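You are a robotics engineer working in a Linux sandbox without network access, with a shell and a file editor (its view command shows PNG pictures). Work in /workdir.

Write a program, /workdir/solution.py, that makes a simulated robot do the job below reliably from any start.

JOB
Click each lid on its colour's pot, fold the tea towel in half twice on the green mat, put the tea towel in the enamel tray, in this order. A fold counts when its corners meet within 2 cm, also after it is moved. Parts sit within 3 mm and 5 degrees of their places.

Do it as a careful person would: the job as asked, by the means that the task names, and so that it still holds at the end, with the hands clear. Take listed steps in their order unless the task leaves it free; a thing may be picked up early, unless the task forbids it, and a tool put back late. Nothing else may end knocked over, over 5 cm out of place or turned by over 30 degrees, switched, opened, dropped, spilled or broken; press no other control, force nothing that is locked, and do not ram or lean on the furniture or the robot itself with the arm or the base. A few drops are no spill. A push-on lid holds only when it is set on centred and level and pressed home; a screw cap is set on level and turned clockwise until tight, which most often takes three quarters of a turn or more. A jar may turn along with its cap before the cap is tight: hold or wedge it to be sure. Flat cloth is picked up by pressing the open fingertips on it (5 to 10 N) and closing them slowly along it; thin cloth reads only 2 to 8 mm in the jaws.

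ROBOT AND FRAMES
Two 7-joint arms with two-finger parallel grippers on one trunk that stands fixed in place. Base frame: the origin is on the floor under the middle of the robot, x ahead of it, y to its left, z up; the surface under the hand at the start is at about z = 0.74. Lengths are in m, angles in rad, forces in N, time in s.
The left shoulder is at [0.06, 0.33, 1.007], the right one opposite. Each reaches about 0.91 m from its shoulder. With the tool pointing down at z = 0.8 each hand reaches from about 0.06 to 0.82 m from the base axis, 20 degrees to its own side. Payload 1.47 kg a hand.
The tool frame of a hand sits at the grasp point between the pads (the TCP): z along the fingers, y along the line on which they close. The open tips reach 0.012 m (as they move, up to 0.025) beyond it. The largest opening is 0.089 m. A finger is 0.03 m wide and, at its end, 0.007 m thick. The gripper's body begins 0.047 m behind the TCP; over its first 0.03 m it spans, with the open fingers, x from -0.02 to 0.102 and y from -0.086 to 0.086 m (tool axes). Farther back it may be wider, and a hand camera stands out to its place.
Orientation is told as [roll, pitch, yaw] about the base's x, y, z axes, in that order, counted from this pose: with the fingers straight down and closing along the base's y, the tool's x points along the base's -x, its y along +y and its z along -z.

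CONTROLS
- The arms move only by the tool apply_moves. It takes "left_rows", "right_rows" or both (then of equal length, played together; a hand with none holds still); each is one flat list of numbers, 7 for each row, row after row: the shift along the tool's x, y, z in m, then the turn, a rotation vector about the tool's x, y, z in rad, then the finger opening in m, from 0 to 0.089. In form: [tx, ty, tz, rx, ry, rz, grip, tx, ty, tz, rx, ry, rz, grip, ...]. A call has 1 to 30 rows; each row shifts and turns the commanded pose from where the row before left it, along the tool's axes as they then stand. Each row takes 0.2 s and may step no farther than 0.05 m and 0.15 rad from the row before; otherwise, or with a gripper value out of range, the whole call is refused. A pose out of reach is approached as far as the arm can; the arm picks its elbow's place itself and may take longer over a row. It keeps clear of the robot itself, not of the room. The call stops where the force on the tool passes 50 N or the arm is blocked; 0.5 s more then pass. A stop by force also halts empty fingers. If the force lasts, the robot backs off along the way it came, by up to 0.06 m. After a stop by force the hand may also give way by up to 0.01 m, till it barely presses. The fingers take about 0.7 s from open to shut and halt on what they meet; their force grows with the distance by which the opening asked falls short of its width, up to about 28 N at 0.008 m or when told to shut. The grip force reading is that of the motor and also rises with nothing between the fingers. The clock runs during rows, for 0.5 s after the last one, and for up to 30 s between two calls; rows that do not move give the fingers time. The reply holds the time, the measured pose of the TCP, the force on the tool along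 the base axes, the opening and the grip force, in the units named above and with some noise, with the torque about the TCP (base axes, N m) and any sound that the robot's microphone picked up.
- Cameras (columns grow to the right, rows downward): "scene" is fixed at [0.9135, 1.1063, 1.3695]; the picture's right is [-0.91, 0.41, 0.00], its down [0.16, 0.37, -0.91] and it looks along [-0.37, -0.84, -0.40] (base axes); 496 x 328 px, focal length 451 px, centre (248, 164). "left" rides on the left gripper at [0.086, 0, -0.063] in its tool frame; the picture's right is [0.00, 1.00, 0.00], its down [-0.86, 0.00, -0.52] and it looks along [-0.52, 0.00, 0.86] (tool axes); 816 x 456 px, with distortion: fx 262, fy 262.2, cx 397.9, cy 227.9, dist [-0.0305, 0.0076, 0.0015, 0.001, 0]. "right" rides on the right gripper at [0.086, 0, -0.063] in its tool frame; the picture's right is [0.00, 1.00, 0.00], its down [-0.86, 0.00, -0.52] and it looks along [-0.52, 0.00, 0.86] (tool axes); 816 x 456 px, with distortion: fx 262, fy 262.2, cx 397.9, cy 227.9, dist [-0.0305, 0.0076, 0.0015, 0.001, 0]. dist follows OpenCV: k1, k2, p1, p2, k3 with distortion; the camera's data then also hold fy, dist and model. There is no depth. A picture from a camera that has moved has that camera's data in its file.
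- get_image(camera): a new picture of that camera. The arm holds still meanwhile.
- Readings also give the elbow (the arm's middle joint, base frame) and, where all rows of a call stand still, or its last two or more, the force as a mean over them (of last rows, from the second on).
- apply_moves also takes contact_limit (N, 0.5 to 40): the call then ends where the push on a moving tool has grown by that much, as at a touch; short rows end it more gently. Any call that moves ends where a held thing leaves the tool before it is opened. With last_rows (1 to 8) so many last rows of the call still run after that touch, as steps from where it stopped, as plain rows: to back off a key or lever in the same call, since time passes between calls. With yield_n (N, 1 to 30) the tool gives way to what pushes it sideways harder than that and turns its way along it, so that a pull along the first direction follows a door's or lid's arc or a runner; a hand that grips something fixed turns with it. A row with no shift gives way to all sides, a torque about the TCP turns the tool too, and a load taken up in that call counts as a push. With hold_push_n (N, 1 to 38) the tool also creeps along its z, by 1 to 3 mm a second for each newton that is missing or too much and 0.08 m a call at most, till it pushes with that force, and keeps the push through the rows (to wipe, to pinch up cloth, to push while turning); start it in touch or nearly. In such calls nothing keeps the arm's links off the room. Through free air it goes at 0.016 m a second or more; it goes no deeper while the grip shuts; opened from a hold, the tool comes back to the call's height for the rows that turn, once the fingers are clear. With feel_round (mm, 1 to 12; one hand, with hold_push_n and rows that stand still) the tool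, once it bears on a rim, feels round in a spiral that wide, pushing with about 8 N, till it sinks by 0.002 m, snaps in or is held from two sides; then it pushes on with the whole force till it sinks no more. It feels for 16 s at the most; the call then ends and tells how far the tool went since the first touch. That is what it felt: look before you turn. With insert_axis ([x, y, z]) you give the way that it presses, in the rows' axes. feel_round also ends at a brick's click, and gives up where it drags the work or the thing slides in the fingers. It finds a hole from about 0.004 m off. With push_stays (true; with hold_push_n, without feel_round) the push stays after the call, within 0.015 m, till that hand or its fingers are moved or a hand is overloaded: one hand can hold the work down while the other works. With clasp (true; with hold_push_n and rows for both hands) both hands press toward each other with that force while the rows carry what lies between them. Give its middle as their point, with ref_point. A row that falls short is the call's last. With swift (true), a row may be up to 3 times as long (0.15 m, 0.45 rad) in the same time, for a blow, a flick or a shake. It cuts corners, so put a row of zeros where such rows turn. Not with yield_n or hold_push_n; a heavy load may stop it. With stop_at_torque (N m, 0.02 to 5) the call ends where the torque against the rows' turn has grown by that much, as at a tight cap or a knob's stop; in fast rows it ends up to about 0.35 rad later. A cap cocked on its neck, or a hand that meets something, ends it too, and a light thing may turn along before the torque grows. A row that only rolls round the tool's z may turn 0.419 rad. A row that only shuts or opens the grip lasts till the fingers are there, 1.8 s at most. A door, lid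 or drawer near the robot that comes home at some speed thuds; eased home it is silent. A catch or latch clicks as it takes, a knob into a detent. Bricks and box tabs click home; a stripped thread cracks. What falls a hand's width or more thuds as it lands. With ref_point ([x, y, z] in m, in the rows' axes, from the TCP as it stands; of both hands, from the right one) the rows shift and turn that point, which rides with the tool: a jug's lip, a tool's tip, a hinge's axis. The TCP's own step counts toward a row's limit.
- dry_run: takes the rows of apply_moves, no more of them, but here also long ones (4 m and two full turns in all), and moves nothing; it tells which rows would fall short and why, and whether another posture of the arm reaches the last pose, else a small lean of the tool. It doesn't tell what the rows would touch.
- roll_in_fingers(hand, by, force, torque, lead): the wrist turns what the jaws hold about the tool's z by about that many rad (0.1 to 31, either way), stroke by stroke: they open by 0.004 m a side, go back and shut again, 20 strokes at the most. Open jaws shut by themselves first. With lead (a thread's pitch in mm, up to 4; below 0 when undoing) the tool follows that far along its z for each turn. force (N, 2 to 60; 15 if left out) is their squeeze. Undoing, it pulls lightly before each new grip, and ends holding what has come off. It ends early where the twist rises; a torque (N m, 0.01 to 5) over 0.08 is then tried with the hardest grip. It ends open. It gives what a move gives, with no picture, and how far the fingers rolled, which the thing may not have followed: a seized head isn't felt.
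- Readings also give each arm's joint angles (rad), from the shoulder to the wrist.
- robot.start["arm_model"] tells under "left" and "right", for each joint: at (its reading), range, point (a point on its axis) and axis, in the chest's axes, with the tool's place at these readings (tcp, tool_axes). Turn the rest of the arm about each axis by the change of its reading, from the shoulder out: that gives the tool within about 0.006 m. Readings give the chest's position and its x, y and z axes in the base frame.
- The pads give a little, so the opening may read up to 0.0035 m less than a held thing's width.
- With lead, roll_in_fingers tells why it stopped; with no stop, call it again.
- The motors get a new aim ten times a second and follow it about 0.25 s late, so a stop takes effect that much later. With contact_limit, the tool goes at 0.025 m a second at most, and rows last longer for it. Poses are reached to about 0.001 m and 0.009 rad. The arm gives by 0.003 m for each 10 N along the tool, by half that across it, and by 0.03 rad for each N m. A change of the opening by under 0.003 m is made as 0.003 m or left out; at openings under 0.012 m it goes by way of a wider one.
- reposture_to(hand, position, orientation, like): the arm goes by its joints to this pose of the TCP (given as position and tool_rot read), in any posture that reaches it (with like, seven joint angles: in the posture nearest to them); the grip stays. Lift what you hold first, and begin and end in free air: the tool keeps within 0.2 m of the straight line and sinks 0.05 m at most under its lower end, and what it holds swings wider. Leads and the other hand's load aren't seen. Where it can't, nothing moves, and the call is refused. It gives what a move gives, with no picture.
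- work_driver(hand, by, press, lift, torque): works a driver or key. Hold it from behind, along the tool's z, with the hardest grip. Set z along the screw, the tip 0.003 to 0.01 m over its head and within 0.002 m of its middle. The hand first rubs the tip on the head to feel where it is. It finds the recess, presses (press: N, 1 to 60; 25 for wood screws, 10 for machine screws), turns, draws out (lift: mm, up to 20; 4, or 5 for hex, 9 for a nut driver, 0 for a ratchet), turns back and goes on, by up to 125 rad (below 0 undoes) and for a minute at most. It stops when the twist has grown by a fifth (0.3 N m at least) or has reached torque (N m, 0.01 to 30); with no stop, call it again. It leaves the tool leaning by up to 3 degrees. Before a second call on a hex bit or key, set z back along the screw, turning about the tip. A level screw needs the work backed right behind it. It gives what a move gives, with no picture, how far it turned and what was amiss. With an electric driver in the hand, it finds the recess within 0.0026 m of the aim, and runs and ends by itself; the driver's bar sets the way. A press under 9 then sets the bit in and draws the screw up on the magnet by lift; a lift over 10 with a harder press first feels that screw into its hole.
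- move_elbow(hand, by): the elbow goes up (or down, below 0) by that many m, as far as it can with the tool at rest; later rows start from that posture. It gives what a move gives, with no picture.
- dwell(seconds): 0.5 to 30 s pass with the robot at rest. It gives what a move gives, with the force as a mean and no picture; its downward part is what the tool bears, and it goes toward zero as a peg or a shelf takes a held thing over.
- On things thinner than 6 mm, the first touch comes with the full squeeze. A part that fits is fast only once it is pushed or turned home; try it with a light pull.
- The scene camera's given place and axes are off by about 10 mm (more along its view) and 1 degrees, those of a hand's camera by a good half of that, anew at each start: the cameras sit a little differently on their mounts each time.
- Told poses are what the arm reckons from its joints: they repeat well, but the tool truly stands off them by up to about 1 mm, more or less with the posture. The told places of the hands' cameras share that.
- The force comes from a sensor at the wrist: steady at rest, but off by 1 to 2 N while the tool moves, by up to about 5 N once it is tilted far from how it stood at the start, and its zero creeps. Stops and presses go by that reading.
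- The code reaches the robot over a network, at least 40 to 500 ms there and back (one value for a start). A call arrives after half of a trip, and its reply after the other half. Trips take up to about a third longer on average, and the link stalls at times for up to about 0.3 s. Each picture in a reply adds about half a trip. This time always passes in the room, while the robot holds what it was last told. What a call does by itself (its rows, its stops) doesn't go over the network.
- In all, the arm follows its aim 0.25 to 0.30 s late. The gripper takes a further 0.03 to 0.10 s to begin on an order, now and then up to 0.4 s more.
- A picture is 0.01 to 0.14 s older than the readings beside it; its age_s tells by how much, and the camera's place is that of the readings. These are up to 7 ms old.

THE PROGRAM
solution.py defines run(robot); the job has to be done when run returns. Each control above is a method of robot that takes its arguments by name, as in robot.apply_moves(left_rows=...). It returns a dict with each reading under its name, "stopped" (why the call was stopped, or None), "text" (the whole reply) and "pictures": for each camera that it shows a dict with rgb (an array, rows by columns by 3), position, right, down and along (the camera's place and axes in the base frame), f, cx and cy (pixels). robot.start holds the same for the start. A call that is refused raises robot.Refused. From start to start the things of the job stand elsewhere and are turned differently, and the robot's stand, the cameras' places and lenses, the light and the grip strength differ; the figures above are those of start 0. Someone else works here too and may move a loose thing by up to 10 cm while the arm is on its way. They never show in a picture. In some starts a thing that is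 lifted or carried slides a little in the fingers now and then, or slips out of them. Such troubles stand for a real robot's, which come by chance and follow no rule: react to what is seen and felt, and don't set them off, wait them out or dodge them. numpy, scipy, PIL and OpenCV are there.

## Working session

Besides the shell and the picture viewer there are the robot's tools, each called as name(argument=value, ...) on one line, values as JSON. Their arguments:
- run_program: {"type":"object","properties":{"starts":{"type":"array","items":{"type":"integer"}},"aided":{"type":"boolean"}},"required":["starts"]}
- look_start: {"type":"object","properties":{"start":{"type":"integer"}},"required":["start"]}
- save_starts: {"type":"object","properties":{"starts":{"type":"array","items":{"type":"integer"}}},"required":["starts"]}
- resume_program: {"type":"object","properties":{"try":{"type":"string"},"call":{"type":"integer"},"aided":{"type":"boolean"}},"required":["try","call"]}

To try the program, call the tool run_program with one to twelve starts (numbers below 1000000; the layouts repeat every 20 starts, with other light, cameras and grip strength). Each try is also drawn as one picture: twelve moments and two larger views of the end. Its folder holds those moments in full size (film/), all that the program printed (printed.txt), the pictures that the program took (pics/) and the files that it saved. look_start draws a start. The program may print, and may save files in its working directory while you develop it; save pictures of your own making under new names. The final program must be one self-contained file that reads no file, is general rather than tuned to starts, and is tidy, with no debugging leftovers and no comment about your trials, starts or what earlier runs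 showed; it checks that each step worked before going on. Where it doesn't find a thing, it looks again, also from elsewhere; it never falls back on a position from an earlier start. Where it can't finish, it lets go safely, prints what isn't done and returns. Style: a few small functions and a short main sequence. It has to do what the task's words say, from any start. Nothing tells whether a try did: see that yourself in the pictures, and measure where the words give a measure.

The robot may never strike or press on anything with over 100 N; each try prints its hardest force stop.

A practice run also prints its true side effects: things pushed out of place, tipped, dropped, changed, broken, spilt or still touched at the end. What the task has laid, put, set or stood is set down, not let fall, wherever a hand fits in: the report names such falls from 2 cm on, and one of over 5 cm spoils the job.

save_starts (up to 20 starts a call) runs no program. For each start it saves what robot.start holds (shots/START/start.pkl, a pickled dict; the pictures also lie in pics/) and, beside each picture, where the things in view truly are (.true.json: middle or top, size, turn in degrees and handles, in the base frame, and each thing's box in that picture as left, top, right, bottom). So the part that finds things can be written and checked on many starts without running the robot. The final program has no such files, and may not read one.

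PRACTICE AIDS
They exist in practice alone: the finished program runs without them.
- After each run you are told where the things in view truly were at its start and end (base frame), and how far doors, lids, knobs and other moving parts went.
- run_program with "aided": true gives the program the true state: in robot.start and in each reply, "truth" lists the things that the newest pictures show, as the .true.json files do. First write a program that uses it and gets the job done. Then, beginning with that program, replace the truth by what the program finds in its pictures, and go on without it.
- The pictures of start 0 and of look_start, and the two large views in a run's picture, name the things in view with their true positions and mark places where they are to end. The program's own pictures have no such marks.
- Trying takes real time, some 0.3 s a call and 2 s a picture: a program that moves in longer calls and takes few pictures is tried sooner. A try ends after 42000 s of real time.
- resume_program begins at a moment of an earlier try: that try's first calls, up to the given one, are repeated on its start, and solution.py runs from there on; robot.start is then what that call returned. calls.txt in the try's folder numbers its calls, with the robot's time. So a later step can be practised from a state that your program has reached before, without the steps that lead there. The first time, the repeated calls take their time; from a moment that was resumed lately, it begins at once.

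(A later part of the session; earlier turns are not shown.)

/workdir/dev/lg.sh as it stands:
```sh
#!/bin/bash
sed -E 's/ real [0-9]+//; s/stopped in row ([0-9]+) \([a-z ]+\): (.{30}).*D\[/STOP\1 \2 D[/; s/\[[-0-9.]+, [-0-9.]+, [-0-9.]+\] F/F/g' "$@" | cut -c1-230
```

```bash
cd /workdir; grep -E "^C |hold_push|PACKET|^fold|shift|Trace|Error|stopped" runs/030_start17/log.txt | dev/lg.sh; python3 dev/t_pack.py 3 030_start17:2 030_start17:3 030_start17:4
```

```text
  #4 t=192.7 r [0.4276, -0.1829, 0.7668] F[0.3, -0.1, 9.8] gap 0.0067 6.1 {'hold_push_n': 10}  D[22, 15, 357, 384, 370, 371] Z[1, 2, 1, 2]
C pinched [[-69, 163, 1], [-63, -194, 2], [-55, -207, 1], [-52, 177, 2]] max 384
C hang [[-65, 35, 89], [-53, -2, 51], [-76, 15, 42], [-61, 22, 70]] max 54
C land [[-94, -133, 1], [-70, -190, 3], [-71, -203, 1], [-45, -156, 1]] max 73
C released [[-93, -132, 1], [-69, -189, 3], [-70, -201, 1], [-44, -154, 1]] max 72
  #14 t=214.6 r [0.3756, -0.1569, 0.7653] F[0.6, -0.1, 3.7] gap 0.0528 0.6 {'hold_push_n': 5}  D[33, 14, 33, 32, 42, 18] Z[1, 3, 1, 2]
C fence 0.055 [[-42, 3, 1], [-19, -21, 3], [-22, -35, 1], [-9, -5, 2]] max 42
  #15 t=216.6 r [0.3758, -0.1518, 0.7664] F[0.4, -0.6, 3.7] gap 0.0439 0.3 {'hold_push_n': 5}  D[34, 13, 27, 26, 33, 13] Z[1, 4, 1, 6]
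C fence 0.046 [[-42, -3, 1], [-18, -17, 4], [-22, -30, 1], [-8, -8, 6]] max 34
  #16 t=218.0 r [0.3745, -0.1536, 0.8033] F[0.5, -0.5, -0.4] gap 0.0464 0.0  STOP3 the held thing left the tool;  D[39, 16, 46, 45, 60, 30] Z[1, 3, 1, 1]
C fenced [[-40, -1, 1], [-17, -41, 3], [-18, -57, 1], [-4, -14, 1]] max 60
fold [0.40693916 0.02107646]
  #22 t=229.5 l [0.4021, -0.0263, 0.7687] F[0.4, 2.3, 7.8] gap 0.0127 4.2 {'hold_push_n': 8}  D[43, 16, 50, 46, 64, 31] Z[1, 3, 1, 1]
C swept [[-70, -128, 1], [-44, -171, 3], [-45, -187, 1], [-29, -143, 1]] max 64
  #23 t=235.5 l [0.4022, -0.0263, 0.7684] F[1.0, 1.2, 6.9] gap 0.0036 28.0 {'hold_push_n': 8}  D[42, 15, 48, 45, 61, 31] Z[1, 3, 1, 1]
C carry pinch [[-68, -137, 1], [-42, -178, 3], [-43, -193, 1], [-28, -150, 1]] max 61
C hang [[-30, 39, 83], [-31, -14, 56], [-34, -13, 35], [-19, -4, 70]] max 70
C land [[-85, -140, 1], [-57, -192, 2], [-57, -212, 1], [-33, -165, 1]] max 77
C released [[-85, -140, 1], [-57, -192, 2], [-57, -213, 1], [-33, -165, 1]] max 77
```

View /workdir/dev/v.png

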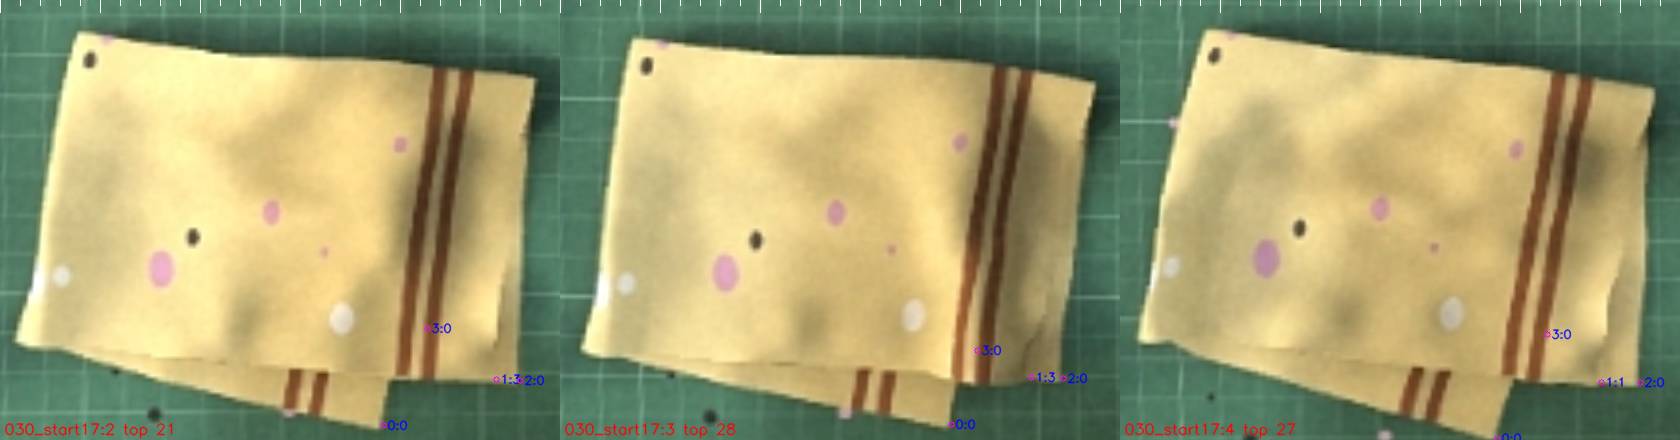

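```bash
cd /workdir; wc -l src/*; cat src/0_head.py src/1_arms.py src/2_sight.py
```

```text
   42 src/0_head.py
  117 src/1_arms.py
  137 src/2_sight.py
  139 src/4_towel_sight.py
  259 src/6_towel.py
  694 total
"""Clicks the lids on their pots, folds the tea towel twice on the mat and lays it in the tray."""
from collections import namedtuple

import cv2
import numpy as np
from numpy.linalg import norm
from scipy.optimize import least_squares
from scipy.spatial.transform import Rotation as Rot

PI = np.pi
TABLE = 0.74
MAT_HALF = np.array([0.25, 0.32])
SIDE = {'left': 1, 'right': -1}
HANDS = tuple(SIDE)
OPEN = 0.089


class Unfinished(Exception):
    """A step that could not be done."""


def unit(v):
    v = np.asarray(v, float)
    return v / np.maximum(norm(v, axis=-1, keepdims=True), 1e-9)


def heading(v):
    return np.arctan2(v[1], v[0])


def towards(angle):
    return np.array([np.cos(angle), np.sin(angle)])


def across(v):
    return np.array([-v[1], v[0]])


def bell(error, width):
    return np.exp(-(error / width) ** 2)


# ---------------------------------------------------------------- arms
# A pose is [x, y, z, yaw, lean x, lean y]; the lean swings the fingertips out from straight down.

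def tool_axes(yaw, lean):
    turn = Rot.from_rotvec([lean[1], -lean[0], 0]) * Rot.from_rotvec([0, 0, yaw])
    return turn.as_matrix() @ np.diag([-1.0, 1.0, -1.0])


def from_shoulder(hand, xy):
    return np.asarray(xy[:2]) - [0.06, 0.33 * SIDE[hand]]


def needed_lean(hand, xy, z, way=None):
    """The least lean, outward or else along the line 'way', with which the hand reaches this point."""
    out = from_shoulder(hand, xy)
    way = unit(out) if way is None or abs(way @ unit(out)) < 0.4 else way * np.sign(way @ out)
    for lean in np.arange(0, 1.5, 0.02):
        axis = np.r_[way * np.sin(lean), -np.cos(lean)]
        wrist = np.r_[out, z - 1.007] - 0.247 * axis
        if np.hypot(norm(np.cross(wrist, axis)) - 0.076, wrist @ axis) < 0.635:
            break
    return way * lean


def at(hand, xy, z, yaw, lean=None):
    """The pose whose fingertips stand where those of an upright tool at (xy, z) would."""
    lean = needed_lean(hand, xy, z) if lean is None else lean
    return np.r_[np.r_[xy[:2], z] - 0.024 * (tool_axes(yaw, lean)[:, 2] + [0, 0, 1]), yaw, lean]


def touching(hand, xy, z, yaw, onward=(0, 0)):
    """Like 'at', but with both fingertips level and their lowest edges on the spot, even farther onward."""
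    lean = needed_lean(hand, xy + onward, z, towards(yaw))
    edge = 0.015 * lean / max(norm(lean), 0.1)
    return at(hand, xy + edge, z + 0.015 * np.sin(norm(lean)), yaw, lean)


def camera_over(xy, height, yaw, tip=0.35):
    """The pose that puts the hand's camera that high above a point of the table."""
    lean = -towards(yaw) * tip
    return np.r_[np.r_[xy, TABLE + height] - tool_axes(yaw, lean) @ [0.086, 0, -0.063], yaw, lean]


def yaw_closing_along(hand, angle, xy, later_turn=0.0):
    """The yaw that closes the jaws along this angle and leaves the wrist most room."""
    easiest = heading(from_shoulder(hand, xy)) / 2 + SIDE[hand] * PI - later_turn / 2
    return easiest + (angle - easiest) % PI - PI / 2


def row(a, b, grip):
    first, second = tool_axes(a[3], a[4:]), tool_axes(b[3], b[4:])
    return [*(first.T @ (b[:3] - a[:3])), *Rot.from_matrix(first.T @ second).as_rotvec(), grip]


class Rig:
    """The robot, its latest readings and what is known of the cameras and the mat."""

    def __init__(self, robot):
        self.robot, self.last = robot, robot.start
        self.grip = {hand: OPEN for hand in HANDS}
        self.mount = {hand: np.zeros(6) for hand in HANDS}
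        self.mat = None
        self.free_edge = -1     # the towel's edge that was laid down first: -1 near, 1 far

    def pose(self, hand):
        turn = Rot.from_euler('xyz', self.last[hand + '_tool_rot'])
        place, along = self.last[hand + '_position'], turn.apply([0, 0, -1])
        lean = unit(along[:2]) * np.arctan2(norm(along[:2]), -along[2])
        yaw = heading((Rot.from_rotvec([-lean[1], lean[0], 0]) * turn).apply([1, 0, 0]))
        wrist = heading(from_shoulder(hand, place)) + SIDE[hand] * (PI + self.last[hand + '_joint angles'][6])
        return np.r_[place, yaw + 2 * PI * np.round((wrist - yaw) / (2 * PI)), lean]

    def nudged(self, hand, x=0.0, y=0.0, z=0.0):
        """The pose that has the fingertips so far from where they are."""
        pose = self.pose(hand)
        place = pose[:3] + 0.024 * (tool_axes(pose[3], pose[4:])[:, 2] + [0, 0, 1]) + [x, y, z]
        return at(hand, place, place[2], pose[3])

    def gap(self, hand):
        return self.last[hand + '_finger_gap']

    def holds(self, *hands):
        return all(self.grip[hand] == 0 and 0.001 < self.gap(hand) < 0.018 for hand in hands)

    def play(self, rows, **options):
        """Plays rows for one or both hands; tells whether all of them ran."""
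        for k in range(0, max(map(len, rows.values())), 30):
            flat = {hand + '_rows': np.ravel(rows[hand][k:k + 30]).tolist() for hand in rows}
            self.last = self.robot.apply_moves(**flat, **options)
            if self.last['stopped']:
                return False
        return True

    def go(self, ways, grip=None, step=0.048, swift=False, **options):
        """Moves hands through poses ({hand: [pose, ...]}), in step with each other."""
        turn = 0.138
        if swift:
            step, turn, options = 0.12, 0.38, dict(options, swift=True)
        if grip is not None:
            self.grip.update(dict.fromkeys(ways, grip))
        paths = {hand: [self.pose(hand)] for hand in ways}
        for aims in zip(*ways.values()):
            legs = [aim - paths[hand][-1] for hand, aim in zip(ways, aims)]
            count = int(max(max(norm(leg[:3]) / step, norm(leg[3:]) / turn) for leg in legs)) + 1
            for hand, aim in zip(ways, aims):
                paths[hand] += list(np.linspace(paths[hand][-1], aim, count + 1)[1:])
        rows = {hand: [row(a, b, self.grip[hand]) for a, b in zip(path, path[1:])] for hand, path in paths.items()}
        return self.play(rows, **options)

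    def fingers(self, hands, gaps):
        self.grip.update(dict.fromkeys(hands, gaps[-1]))
        return self.play({hand: [[0] * 6 + [gap] for gap in gaps] for hand in hands})

    def view(self, hand):
        return View(self.robot.get_image(camera=hand)['pictures'][hand], self.mount[hand])


# ---------------------------------------------------------------- cameras

MAT_TINT = np.array([-0.44, -0.17])     # log(red / green), log(blue / green) under white light


class View:
    """A hand camera's picture with its geometry; mount is the camera's error (shift, turn)."""

    def __init__(self, picture, mount):
        self.rgb = picture['rgb']
        self.lens = np.array([[picture['f'], 0, picture['cx']], [0, picture['fy'], picture['cy']], [0, 0, 1.0]])
        self.dist = np.array(picture['dist'], float)
        self.told_axes = Rot.from_matrix(np.array([picture[k] for k in ('right', 'down', 'along')]).T).as_matrix()
        self.told_place = np.array(picture['position'], float)
        self.correct(mount)
        smooth = cv2.GaussianBlur(self.rgb.astype(np.float32), (0, 0), 0.8)
        self.light = smooth[..., 1]
        self.tint = np.log((smooth[..., ::2] + 4) / (smooth[..., 1:2] + 4))
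        red, blue = self.tint[..., 0], self.tint[..., 1]
        self.mat = biggest(closed((red < -0.2) & (blue < 0.15) & (blue - red > 0.12) & (self.light > 25), 1))
        if self.mat.sum() > 2000:
            self.tint -= np.median(self.tint[self.mat], 0) - MAT_TINT

    def correct(self, mount):
        self.place = self.told_place + self.told_axes @ mount[:3]
        self.axes = self.told_axes @ Rot.from_rotvec(mount[3:]).as_matrix()

    def pixel(self, points):
        local = (np.asarray(points, float) - self.place) @ self.axes
        x, y = np.moveaxis(np.clip(local[..., :2] / np.maximum(local[..., 2:], 1e-6), -2.2, 2.2), -1, 0)
        k1, k2, p1, p2, k3 = self.dist
        r2 = x * x + y * y
        radial = 1 + r2 * (k1 + r2 * (k2 + r2 * k3))
        u = x * radial + 2 * p1 * x * y + p2 * (r2 + 2 * x * x)
        v = y * radial + p1 * (r2 + 2 * y * y) + 2 * p2 * x * y
        return np.stack([u, v], -1) * np.diag(self.lens)[:2] + self.lens[:2, 2]

    def rays(self, pixels):
        flat = cv2.undistortPoints(np.asarray(pixels, float).reshape(-1, 1, 2), self.lens, self.dist)[:, 0]
        return np.c_[flat, np.ones(len(flat))]

    def ground(self, rays, z):
        way = rays @ self.axes.T
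        return self.place[:2] + way[:, :2] * (z - self.place[2]) / np.minimum(way[:, 2:], -1e-3)

    def read(self, image, xy, z):
        """The values of an image (of this picture's shape) at points of a level plane."""
        pixels = self.pixel(np.concatenate([xy, np.full_like(xy[..., :1], z)], -1))
        return sample(image, pixels)


def sample(image, pixels):
    spots = np.asarray(pixels, np.float32).reshape(len(pixels), -1, 2)
    values = cv2.remap(image.astype(np.float32), spots, None, cv2.INTER_LINEAR)
    return values.reshape(pixels.shape[:-1] + image.shape[2:])


def grid(low, high, cell):
    return np.stack(np.meshgrid(*[np.arange(a, b, cell) for a, b in zip(low, high)], indexing='ij'), -1)


def morphed(mask, how, radius):
    ball = cv2.getStructuringElement(cv2.MORPH_ELLIPSE, (2 * radius + 1,) * 2)
    return cv2.morphologyEx(mask.astype(np.uint8), how, ball) > 0


def closed(mask, radius):
    return morphed(mask, cv2.MORPH_CLOSE, radius)


def opened(mask, radius):
    return morphed(mask, cv2.MORPH_OPEN, radius)


def biggest(mask):
    count, labels, stats, _ = cv2.connectedComponentsWithStats(mask.astype(np.uint8), connectivity=4)
    return labels == 1 + np.argmax(stats[1:, 4]) if count > 1 else mask


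def border(mask):
    """The (column, row) points round a mask's one patch."""
    found = cv2.findContours(mask.astype(np.uint8), cv2.RETR_EXTERNAL, cv2.CHAIN_APPROX_NONE)[0]
    return max(found, key=len)[:, 0].astype(float) if found else np.zeros((0, 2))


def softened(misfit):
    """Residuals for a least-squares fit that outliers hardly pull."""
    return np.sign(misfit) * np.sqrt(np.log1p(misfit ** 2))


def mat_edge(view):
    """Rays to the points where the mat meets wood."""
    points = border(view.mat)
    if len(points) < 50:
        return np.zeros((0, 3))
    normal = unit(np.roll(points, -4, 0) - np.roll(points, 4, 0))[:, ::-1] * [-1, 1]
    steps = np.arange(-4, 5.01, 0.5)
    colours = sample(view.rgb, points[:, None] + steps[:, None] * normal[:, None])
    redness = colours[..., 0] - colours[..., 1]
    inner, outer = redness[:, :3].mean(1), redness[:, -3:].mean(1)
    share = np.clip((redness - inner[:, None]) / np.maximum(outer - inner, 1)[:, None], 0, 1)
    edge = points + (steps[-1] + 0.25 - 0.5 * share.sum(1))[:, None] * normal
    red, green, blue = (colours[:, -3:].mean(1) + 4).T
    half = np.array(view.mat.shape[::-1]) / 2
    good = (red > 1.12 * green) & (green > 1.15 * blue) & (outer - inner > 25) & (abs(points - half) < half - 7).all(1)
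    return view.rays(edge[good][::2]) if good.any() else np.zeros((0, 3))


def calibrate(rig, views):
    """Fits the mat's place and the cameras' mounts to the mat's edges in [(hand, view), ...]."""
    edges = [mat_edge(view) for _, view in views]
    cells = grid((0, -1), (1.3, 0.7), 0.004)
    green = biggest(opened(np.max([view.read(view.mat, cells, TABLE) > 0.5 for _, view in views], 0), 3))
    if green.sum() < 5000:
        raise Unfinished('the green mat is not in sight')
    middle, _, turn = cv2.minAreaRect(cells[green].astype(np.float32))
    x = np.r_[np.zeros(12), middle, (np.radians(turn) + PI / 4) % (PI / 2) - PI / 4, 0, 0]
    spread = np.tile([0.005] * 3 + [0.01] * 3, 2)

    def cost(x, scale):
        misfit = []
        for (hand, view), rays in zip(views, edges):
            k = HANDS.index(hand)
            view.correct(x[6 * k:6 * k + 6])
            points = view.ground(rays, TABLE)
            off = (abs((points - x[12:14]) @ np.c_[towards(x[14]), across(towards(x[14]))]) - MAT_HALF).max(1)
            distance = np.hypot(norm(points - view.place[:2], axis=1), view.place[2] - TABLE)
            misfit.append(off * 0.4 / distance - x[15 + k])
        return np.r_[0.5 * softened(np.concatenate(misfit) / scale), x[:12] / spread, x[15:] / 0.0003]

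    for scale in (0.01, 0.003, 0.001, 0.0005):
        x = least_squares(cost, x, x_scale=0.003, max_nfev=15, args=(scale,)).x
    rig.mount, rig.mat = {'left': x[:6], 'right': x[6:12]}, x[12:14]
    for hand, view in views:
        view.correct(rig.mount[hand])
```

```bash
cd /workdir; cat src/4_towel_sight.py src/6_towel.py
```

```text
# ---------------------------------------------------------------- seeing the towel

LONG, SHORT = 0.433, 0.313      # the towel's edges
STRIPES = 0.038                 # how far its pairs of stripes run from the short edges
CELL = 0.002
Tip = namedtuple('Tip', 'index place inward sharp clean long_edge')


def towel_outline(view, middle, half, z, mat):
    """The towel's outline within a box, anticlockwise and evenly spaced; empty if it isn't there."""
    cells = grid(middle - half, middle + half, CELL)
    red, blue = view.tint[..., 0], view.tint[..., 1]
    yellow = opened((blue < -0.22) & (red > -0.12) & (red < -0.41 * blue) & (view.light > 20), 1)
    yellow = view.read(yellow, cells, z) > 0.5
    not_mat = view.read((red > -0.15) & (view.light > 12), cells, z) > 0.5
    on_mat = (abs(cells - mat) < MAT_HALF - 0.008).all(-1) & (cells[..., 1] < mat[1] + 0.28)
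    body = biggest(closed(yellow, 6))
    nearby = morphed(body, cv2.MORPH_DILATE, 20)
    mask = biggest(opened(closed(not_mat & np.where(on_mat, nearby, body) | body & yellow, 1), 1))
    if mask.sum() * CELL ** 2 < 0.005:
        return np.zeros((0, 2))
    points = cells[0, 0] + border(mask)[:, ::-1] * CELL
    points = (points + np.roll(points, 1, 0) + np.roll(points, -1, 0)) / 3
    run = np.cumsum(norm(points - np.roll(points, 1, 0), axis=1))
    points = np.stack([np.interp(np.arange(0, run[-1], CELL), run, p, period=run[-1]) for p in points.T], 1)
    return points if cv2.contourArea(points.astype(np.float32), True) > 0 else points[::-1]


def area(outline):
    return cv2.contourArea(outline.astype(np.float32))


def fit_line(points):
    """Middle, direction (first to last) and scatter of points along a line."""
    middle = points.mean(0)
    _, sizes, axes = np.linalg.svd(points - middle, full_matrices=False)
    return middle, axes[0] * np.sign(axes[0] @ (points[-1] - points[0])), sizes[1] / np.sqrt(len(points))


def striped(view, corner, short_edge, long_edge):
    """0 to 1: how clearly the stripes run beside this edge of a corner."""
    spots = grid((0.006, -0.03), (0.04, 0.031), CELL) + [0, STRIPES]
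    redness = np.median(view.read(view.tint[..., 0], corner + spots @ [short_edge, long_edge], TABLE + 0.004), 0)
    return np.clip((redness[10:21].mean() - max(redness[:7].mean(), redness[-6:].mean())) / 0.08, 0, 1)


def tips(outline, view):
    """The points that jut out; 'clean' rates each as a true corner that lies flat."""
    def opening(span):
        ahead, behind = unit(np.roll(outline, -span, 0) - outline), unit(np.roll(outline, span, 0) - outline)
        return (heading(behind.T) - heading(ahead.T)) % (2 * PI), unit(ahead + behind)

    jut, inward = 0.7 * opening(10)[0] + 0.3 * opening(25)[0], opening(15)[1]
    found = []
    for i in np.flatnonzero((jut < 2.55) & (jut == np.min([np.roll(jut, k) for k in range(-14, 15)], 0))):
        (p, a, scatter_a), (q, b, scatter_b) = [
            fit_line(np.take(outline, i + way * np.arange(4, 22), 0, mode='wrap')) for way in (1, -1)]
        square, long_edge, corner = bell(a @ b, 0.35), a, outline[i]
        if square > 0.1:
            corner = p + a * np.linalg.solve(np.c_[a, -b], q - p)[0]
            square *= bell(max(scatter_a, scatter_b), 0.0025) * bell(norm(corner - outline[i]), 0.015)
            marks = striped(view, corner, a, b), striped(view, corner, b, a)
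            square, long_edge = square * abs(marks[0] - marks[1]), b if marks[0] > marks[1] else a
        found.append(Tip(i, outline[i], inward[i], np.clip(2.55 - jut[i], 0, 1), square, long_edge))
    return found


def lies_beyond(outline, pair):
    """Whether the towel lies on the far side of the line between two tips."""
    return (outline.mean(0) - pair['left'].place) @ across(pair['right'].place - pair['left'].place) > 0


def best_pair(outline, found):
    """The tips for the two hands: the ends of a long edge if possible, else far-flung ones."""
    def rating(pair):
        left, right = pair['left'], pair['right']
        span, way = norm(right.place - left.place), unit(right.place - left.place)
        overreach = sum(max(norm(from_shoulder(hand, pinch_point(pair[hand]))) - 0.71, 0) for hand in HANDS)
        if span < 0.33 or overreach > 0.04 or way[1] > -0.3:
            return 0
        between = np.roll(outline, -left.index, 0)[:(right.index - left.index) % len(outline)]
        straight = bell(np.percentile(abs((between - left.place) @ across(way)), 80), 0.02)
        pointing = left.clean * bell(norm(left.long_edge - way), 0.3) + right.clean * bell(norm(right.long_edge + way), 0.3)
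        edge = (3 if lies_beyond(outline, pair) else 1.5) * pointing + 2 * straight
        return edge * bell(span - 0.42, 0.09) + 0.2 * (left.sharp + right.sharp) + 8 * (min(span, 0.5) - 0.38) - 20 * overreach

    pair = max(({'left': left, 'right': right} for left in found for right in found), key=rating, default=None)
    return pair if pair and rating(pair) > 0.3 else None


def pinch_point(tip, inset=0.024):
    return tip.place + inset * tip.inward


Sheet = namedtuple('Sheet', 'middle along length widths near far')


def as_sheet(outline):
    """The outline taken as a rectangle: 'along' is its long axis (leftward), and 'widths' and 'near'
    give its width and its near edge's points at even steps from the right end to the left."""
    _, (a, b), turn = cv2.minAreaRect(outline.astype(np.float32))
    along = towards(np.radians(turn) + (PI / 2 if b > a else 0))
    along *= np.sign(along[1] or 1)
    away = -across(along)
    s, t = outline @ along, outline @ away
    ends = np.percentile(s, [4, 96])
    stations = np.linspace(ends[0] + 0.025, ends[1] - 0.025, 21)
    near, far = np.array([[f(t[abs(s - k) < 0.003]) for k in stations] for f in (np.min, np.max)])
    middle = ends.mean() * along + np.median(near + far) / 2 * away
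    edges = [np.outer(stations, along) + np.outer(edge, away) for edge in (near, far)]
    return Sheet(middle, along, ends[1] - ends[0], far - near, *edges)


def exit_point(outline, start, way):
    """Where the line from start along way leaves the outline."""
    close = abs((outline - start) @ across(way)) < 0.012
    reach = (outline[close] - start) @ way
    return start + way * np.median(reach[reach > reach.max() - 0.01])


def sheet_corners(outline):
    """The corners of a spread towel as {(hand, edge): (tip, inward, shortfall)}; edge is -1 near, 1 far.
    The shortfall is how far the tip stays inside the rectangle that the towel's edges mark."""
    def misfit(x):
        local = (outline - x[:2]) @ np.c_[across(towards(x[2])), towards(x[2])]
        return softened((abs(local) - [SHORT / 2, LONG / 2]).max(1) / 0.002)

    sheet = as_sheet(outline)
    x = least_squares(misfit, np.r_[sheet.middle, heading(sheet.along)], x_scale=0.003).x
    found = {}
    for hand in HANDS:
        for edge in (-1, 1):
            sideways, forward = SIDE[hand] * towards(x[2]), -edge * across(towards(x[2]))
            outward = unit(sideways + forward)
            beyond = (outline - x[:2] - sideways * LONG / 2 - forward * SHORT / 2) @ outward
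            found[hand, edge] = outline[beyond > beyond.max() - 0.002].mean(0), -outward, -beyond.max()
    return found


# ---------------------------------------------------------------- handling the towel

def near_line(rig):
    """The x on which the towel's near edge is laid."""
    return max(rig.mat[0] - MAT_HALF[0] + 0.02, 0.37)


def look_at_mat(rig):
    """Lifts both hands clear; gives the towel's outline and the view."""
    aims = {'left': at('left', rig.mat + [-0.1, 0.5], 1.02, PI),
            'right': camera_over([max(rig.mat[0] - 0.05, 0.46), rig.mat[1]], 0.5, -PI)}
    rig.go({hand: [rig.nudged(hand, z=max(0, 0.9 - rig.pose(hand)[2])), aims[hand]] for hand in HANDS},
           grip=OPEN, swift=True)
    view = rig.view('right')
    return towel_outline(view, rig.mat, MAT_HALF + 0.1, TABLE + 0.003, rig.mat), view


def squeeze(rig, hands, opening, force):
    """Presses the open fingertips on the cloth and closes them slowly."""
    gaps = [opening, *np.arange(opening, 0.0135, -0.005), 0, 0, 0, 0]
    rig.grip.update(dict.fromkeys(hands, 0))
    rows = [[0.0002 * (-1) ** k, 0, 0, 0, 0, 0, gap] for k, gap in enumerate(gaps)]
    rig.play(dict.fromkeys(hands, rows), hold_push_n=force)


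def widen(rig, outward, opening, force=6):
    """Presses the fingertips on the cloth and parts them: one stays, one strokes it {hand: outward}."""
    rows = {}
    for hand, way in outward.items():
        pose = rig.pose(hand)
        gaps = np.r_[[rig.grip[hand]] * 3, np.linspace(max(rig.grip[hand] + 0.005, 0.014), opening, 10), opening]
        path = np.c_[np.outer(gaps / 2, way), -0.0115 * (gaps / 0.085) ** 3] @ tool_axes(pose[3], pose[4:])
        path[1::2, 0] += 0.0002
        rows[hand] = np.c_[np.diff(path, axis=0), np.zeros((len(gaps) - 1, 3)), gaps[1:]]
    rig.grip.update(dict.fromkeys(outward, opening))
    rig.play(rows, hold_push_n=force)
    rig.go({hand: [rig.pose(hand) + [0, 0, 0.04, 0, 0, 0]] for hand in outward})


def come_down(rig, poses, opening):
    rig.go({hand: [at(hand, pose, pose[2] + 0.06, pose[3])] for hand, pose in poses.items()}, grip=opening, swift=True)
    rig.go({hand: [pose] for hand, pose in poses.items()}, step=0.03)


def pinch(rig, spots, opening=0.045, force=7):
    """Pinches up the cloth at {hand: (xy, yaw)}; tells whether every hand got some."""
    come_down(rig, {hand: touching(hand, xy, TABLE + 0.03, yaw) for hand, (xy, yaw) in spots.items()}, opening)
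    squeeze(rig, spots, opening, force)
    return rig.holds(*spots)


def smooth(rig, corners):
    """Pulls the creases out of corners {hand: (tip, inward, _)}, then strokes their tips flat."""
    outward = {hand: -inward for hand, (_, inward, _) in corners.items()}
    for inset, opening, tilt in ((0.028, 0.045, 0), (0.04, 0.014, 0.035)):
        poses = {}
        for hand, (tip, inward, _) in corners.items():
            yaw = yaw_closing_along(hand, heading(inward), tip)
            poses[hand] = touching(hand, tip + inset * inward, TABLE + 0.029, yaw, -0.035 * inward)
            poses[hand][4:] -= tilt * inward
        come_down(rig, poses, opening)
        widen(rig, outward, 0.085)


def pinch_tips(rig, found, turn):
    """Pinches {hand: tip}, a little deeper after a miss; the wrists keep room for a later turn."""
    for inset in (0.024, 0.033):
        pinch(rig, {hand: (pinch_point(tip, inset), yaw_closing_along(hand, heading(tip.inward), tip.place, turn))
                    for hand, tip in found.items() if not rig.holds(hand)})
        if rig.holds(*found):
            return True
    return False


def pinch_middle(rig, xy, yaw):
    """Pinches up both layers of the doubled towel; any other hold is spread out again."""
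    pinch(rig, {'right': (xy, yaw)}, 0.082, 10)
    rig.go({'right': [at('right', xy, TABLE + 0.07, yaw)]})
    if 0.0027 < rig.gap('right') < 0.0095:
        return True
    rig.go({'right': [touching('right', xy, TABLE + 0.031, yaw)]})
    widen(rig, {'right': np.zeros(2)}, 0.085)
    return False


def let_go(rig, hands, onward=(0, 0)):
    rig.fingers(hands, [0.015, 0.028])
    rig.go({hand: [rig.nudged(hand, *onward, 0.03)] for hand in hands}, step=0.015)


def put_down(rig):
    """Lowers whatever cloth is still held on to the mat and opens the hands."""
    for hand in HANDS:
        pose = rig.pose(hand)
        if rig.holds(hand) and pose[2] > TABLE + 0.06:
            spot = [near_line(rig) + 0.1, rig.mat[1] + 0.12 * SIDE[hand]]
            rig.go({hand: [at(hand, spot, pose[2], pose[3]), at(hand, spot, TABLE + 0.045, pose[3])]})
    shut = [hand for hand in HANDS if rig.grip[hand] == 0]
    if shut:
        let_go(rig, shut)


def drag_out(rig, tip):
    """Lifts the towel by one tip, so that it falls open, and trails it along the mat."""
    turn = (PI / 2 - heading(tip.inward) + PI / 2) % PI - PI / 2
    if pinch_tips(rig, {'right': tip}, turn):
        x, y, yaw = near_line(rig) + 0.1, rig.mat[1], rig.pose('right')[3]
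        lift = [rig.nudged('right', z=0.02), at('right', (tip.place + rig.mat) / 2, 1.05, yaw),
                at('right', (x + 0.04, y + 0.23), 1.31, yaw + turn)]
        path = ((x + 0.04, y + 0.23), 1.27), ((x, y - 0.24), 0.8), ((x, y - 0.27), 0.775)
        if rig.go({'right': lift}):
            rig.go({'right': [at('right', spot, z, yaw + turn) for spot, z in path]})
    put_down(rig)


def lay_out(rig, depth, slack, way):
    """Lifts what both hands hold, draws it taut and lays it on the mat, moving along x that way (1 or -1)."""
    left, right = rig.pose('left'), rig.pose('right')
    span, turn = norm(left[:2] - right[:2]) - 0.012, PI / 2 - heading(left - right)
    yaw = {'left': left[3] + turn, 'right': right[3] + turn}

    def poses(*path):
        return {hand: [at(hand, (x, rig.mat[1] + 0.02 + SIDE[hand] * span / 2), z, yaw[hand]) for x, z in path]
                for hand in HANDS}

    near, closer = near_line(rig), 0.006 * unit(left - right)[:2]
    ways = poses((near + 0.05, TABLE + depth + 0.09))
    for hand in HANDS:
        ways[hand][:0] = [rig.nudged(hand, *(-SIDE[hand] * closer), height) for height in (0.015, 0.08)]
    if not rig.go(ways) or not rig.holds(*HANDS):
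        return False
    rig.go({'right': [rig.nudged('right', y=-0.09)]}, step=0.005, contact_limit=2)
    span = rig.pose('left')[1] - rig.pose('right')[1] - slack
    if span > 0.43 and depth > SHORT / 2:
        depth -= 0.04
    farthest = 0.06 + np.sqrt(0.85 ** 2 - (rig.mat[1] - 0.11) ** 2)
    start, end = (near - 0.11, near + depth) if way > 0 else (min(near + depth + 0.135, farthest), near + 0.025)
    top = TABLE + depth + 0.035
    path = (start, top + 0.04), (start + 0.01 * way, top), (end - 0.04 * way, TABLE + 0.055), (end, TABLE + 0.034)
    if not rig.holds(*HANDS) or not rig.go(poses(*path)) or not rig.holds(*HANDS):
        return False
    if way > 0:
        let_go(rig, HANDS, (0.025, 0))
    else:
        widen(rig, {hand: across(towards(yaw[hand])) * np.sign(np.sin(yaw[hand])) for hand in HANDS}, 0.055)
    rig.free_edge = -way
    return True


def trail(rig, hand, path):
    """Moves what the hand holds through [(xy, height, yaw), ...]; tells whether it is still held."""
    return rig.go({hand: [at(hand, xy, TABLE + height, yaw) for xy, height, yaw in path]}) and rig.holds(hand)


def free_edge(rig, sheet):
    return sheet.near if rig.free_edge < 0 else sheet.far


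def lies_flat(rig, outline):
    sheet = as_sheet(outline)
    return (abs(sheet.length - LONG) < 0.015 and sheet.along[1] > 0.9 and sheet.widths.min() > SHORT - 0.035
            and fit_line(free_edge(rig, sheet))[2] < 0.005)


def smoothed(rig, outline):
    """Smooths the corners of the spread towel; gives its outline once they all lie square, else None."""
    due = sheet_corners(outline)
    for _ in range(3):
        for edge in (-1, 1):
            corners = {hand: due[hand, edge] for hand in HANDS if (hand, edge) in due}
            if corners:
                smooth(rig, corners)
        outline, _ = look_at_mat(rig)
        if not len(outline) or not lies_flat(rig, outline):
            return None
        due = {key: corner for key, corner in sheet_corners(outline).items() if corner[2] > 0.009}
        if not due:
            return outline
    return None


def spread(rig, tangled):
    """Spreads the towel on the mat and gives its outline; a tangled one is first shaken out."""
    pair, turn_over = None, False
    for _ in range(12):
        outline, view = look_at_mat(rig)
        if not len(outline):
            continue
        if lies_flat(rig, outline) and not turn_over:
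            outline, turn_over = smoothed(rig, outline), True
            if outline is not None:
                return outline
            continue
        found = tips(outline, view)
        pair = None if tangled or pair and area(outline) < 0.05 else best_pair(outline, found)
        if pair:
            neat = area(outline) > 0.095 and lies_beyond(outline, pair) and not turn_over
            if pinch_tips(rig, pair, PI / 2 - heading(pair['left'].place - pair['right'].place)):
                lay_out(rig, SHORT - 0.03, 0.01, -1 if neat else 1)
            put_down(rig)
        else:
            drag_out(rig, max(found, key=lambda tip: tip.clean + 2 * norm(tip.place - outline.mean(0))
                              - 20 * max(norm(from_shoulder('right', pinch_point(tip))) - 0.71, 0)))
        tangled = turn_over = False
    raise Unfinished('the towel could not be spread out')


def fold_first(rig, outline):
    """Lifts the towel by the ends of its long middle line and lays it down doubled."""
    sheet = as_sheet(outline)
    middle = free_edge(rig, sheet) + rig.free_edge * across(sheet.along) * SHORT / 2
    turn = PI / 2 - heading(sheet.along)
    spots = {}
    for hand, end in zip(HANDS, (middle[-3:], middle[:3])):
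        outward = SIDE[hand] * sheet.along
        xy = exit_point(outline, end.mean(0), outward) - 0.022 * outward
        spots[hand] = xy, yaw_closing_along(hand, heading(across(outward)), xy, turn)
    done = pinch(rig, spots) and lay_out(rig, SHORT / 2 - 0.01, 0.005, 1)
    put_down(rig)
    return done


def middle_line(outline):
    """Both ends (right, left) of the line that runs along the middle of a folded towel."""
    sheet = as_sheet(outline)
    middle, along, _ = fit_line((sheet.near + sheet.far) / 2)
    return exit_point(outline, middle, -along), exit_point(outline, middle, along)


def fold_second(rig, outline, tray):
    """Lifts the doubled towel by its middle and lays it down doubled again, heading for the tray."""
    right, left = middle_line(outline)
    middle, turn = (right + left) / 2, PI / 2 - heading(left - right)
    yaw = yaw_closing_along('right', heading(left - right), middle, turn)
    if not pinch_middle(rig, middle, yaw):
        return None
    end = np.array([min(tray[0] - 0.01, 0.72), np.clip(0.04, rig.mat[1] + 0.2, rig.mat[1] + 0.28)])
    landing = (0.39, 0.25), (0.37, 0.232), (0.24, 0.185), (0.03, 0.055), (0, 0.034)
    path = [(middle, 0.1, yaw), (middle, 0.26, yaw)] + [(end - [0, back], height, yaw + turn) for back, height in landing]
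    if not trail(rig, 'right', path):
        put_down(rig)
        return None
    let_go(rig, ['right'])
    return end


def carry(rig, fold, tray):
    """Takes the folded towel by its fold and draws it into the tray."""
    come_down(rig, {'left': touching('left', fold, TABLE + 0.033, PI)}, 0.05)
    rig.fingers(['left'], [0.04, 0.03, 0.02, 0.013, 0, 0])
    if not rig.holds('left') and not pinch(rig, {'left': (fold - [0, 0.003], PI)}, 0.055, 10):
        return False
    steps = (-0.16, 0.1), (0.04, 0.1), (0.085, 0.065), (0.11, 0.047)
    if not trail(rig, 'left', [(fold + [0, 0.01], 0.06, PI)] + [(tray + [0, y], height, PI) for y, height in steps]):
        return False
    let_go(rig, ['left'])
    return True
```

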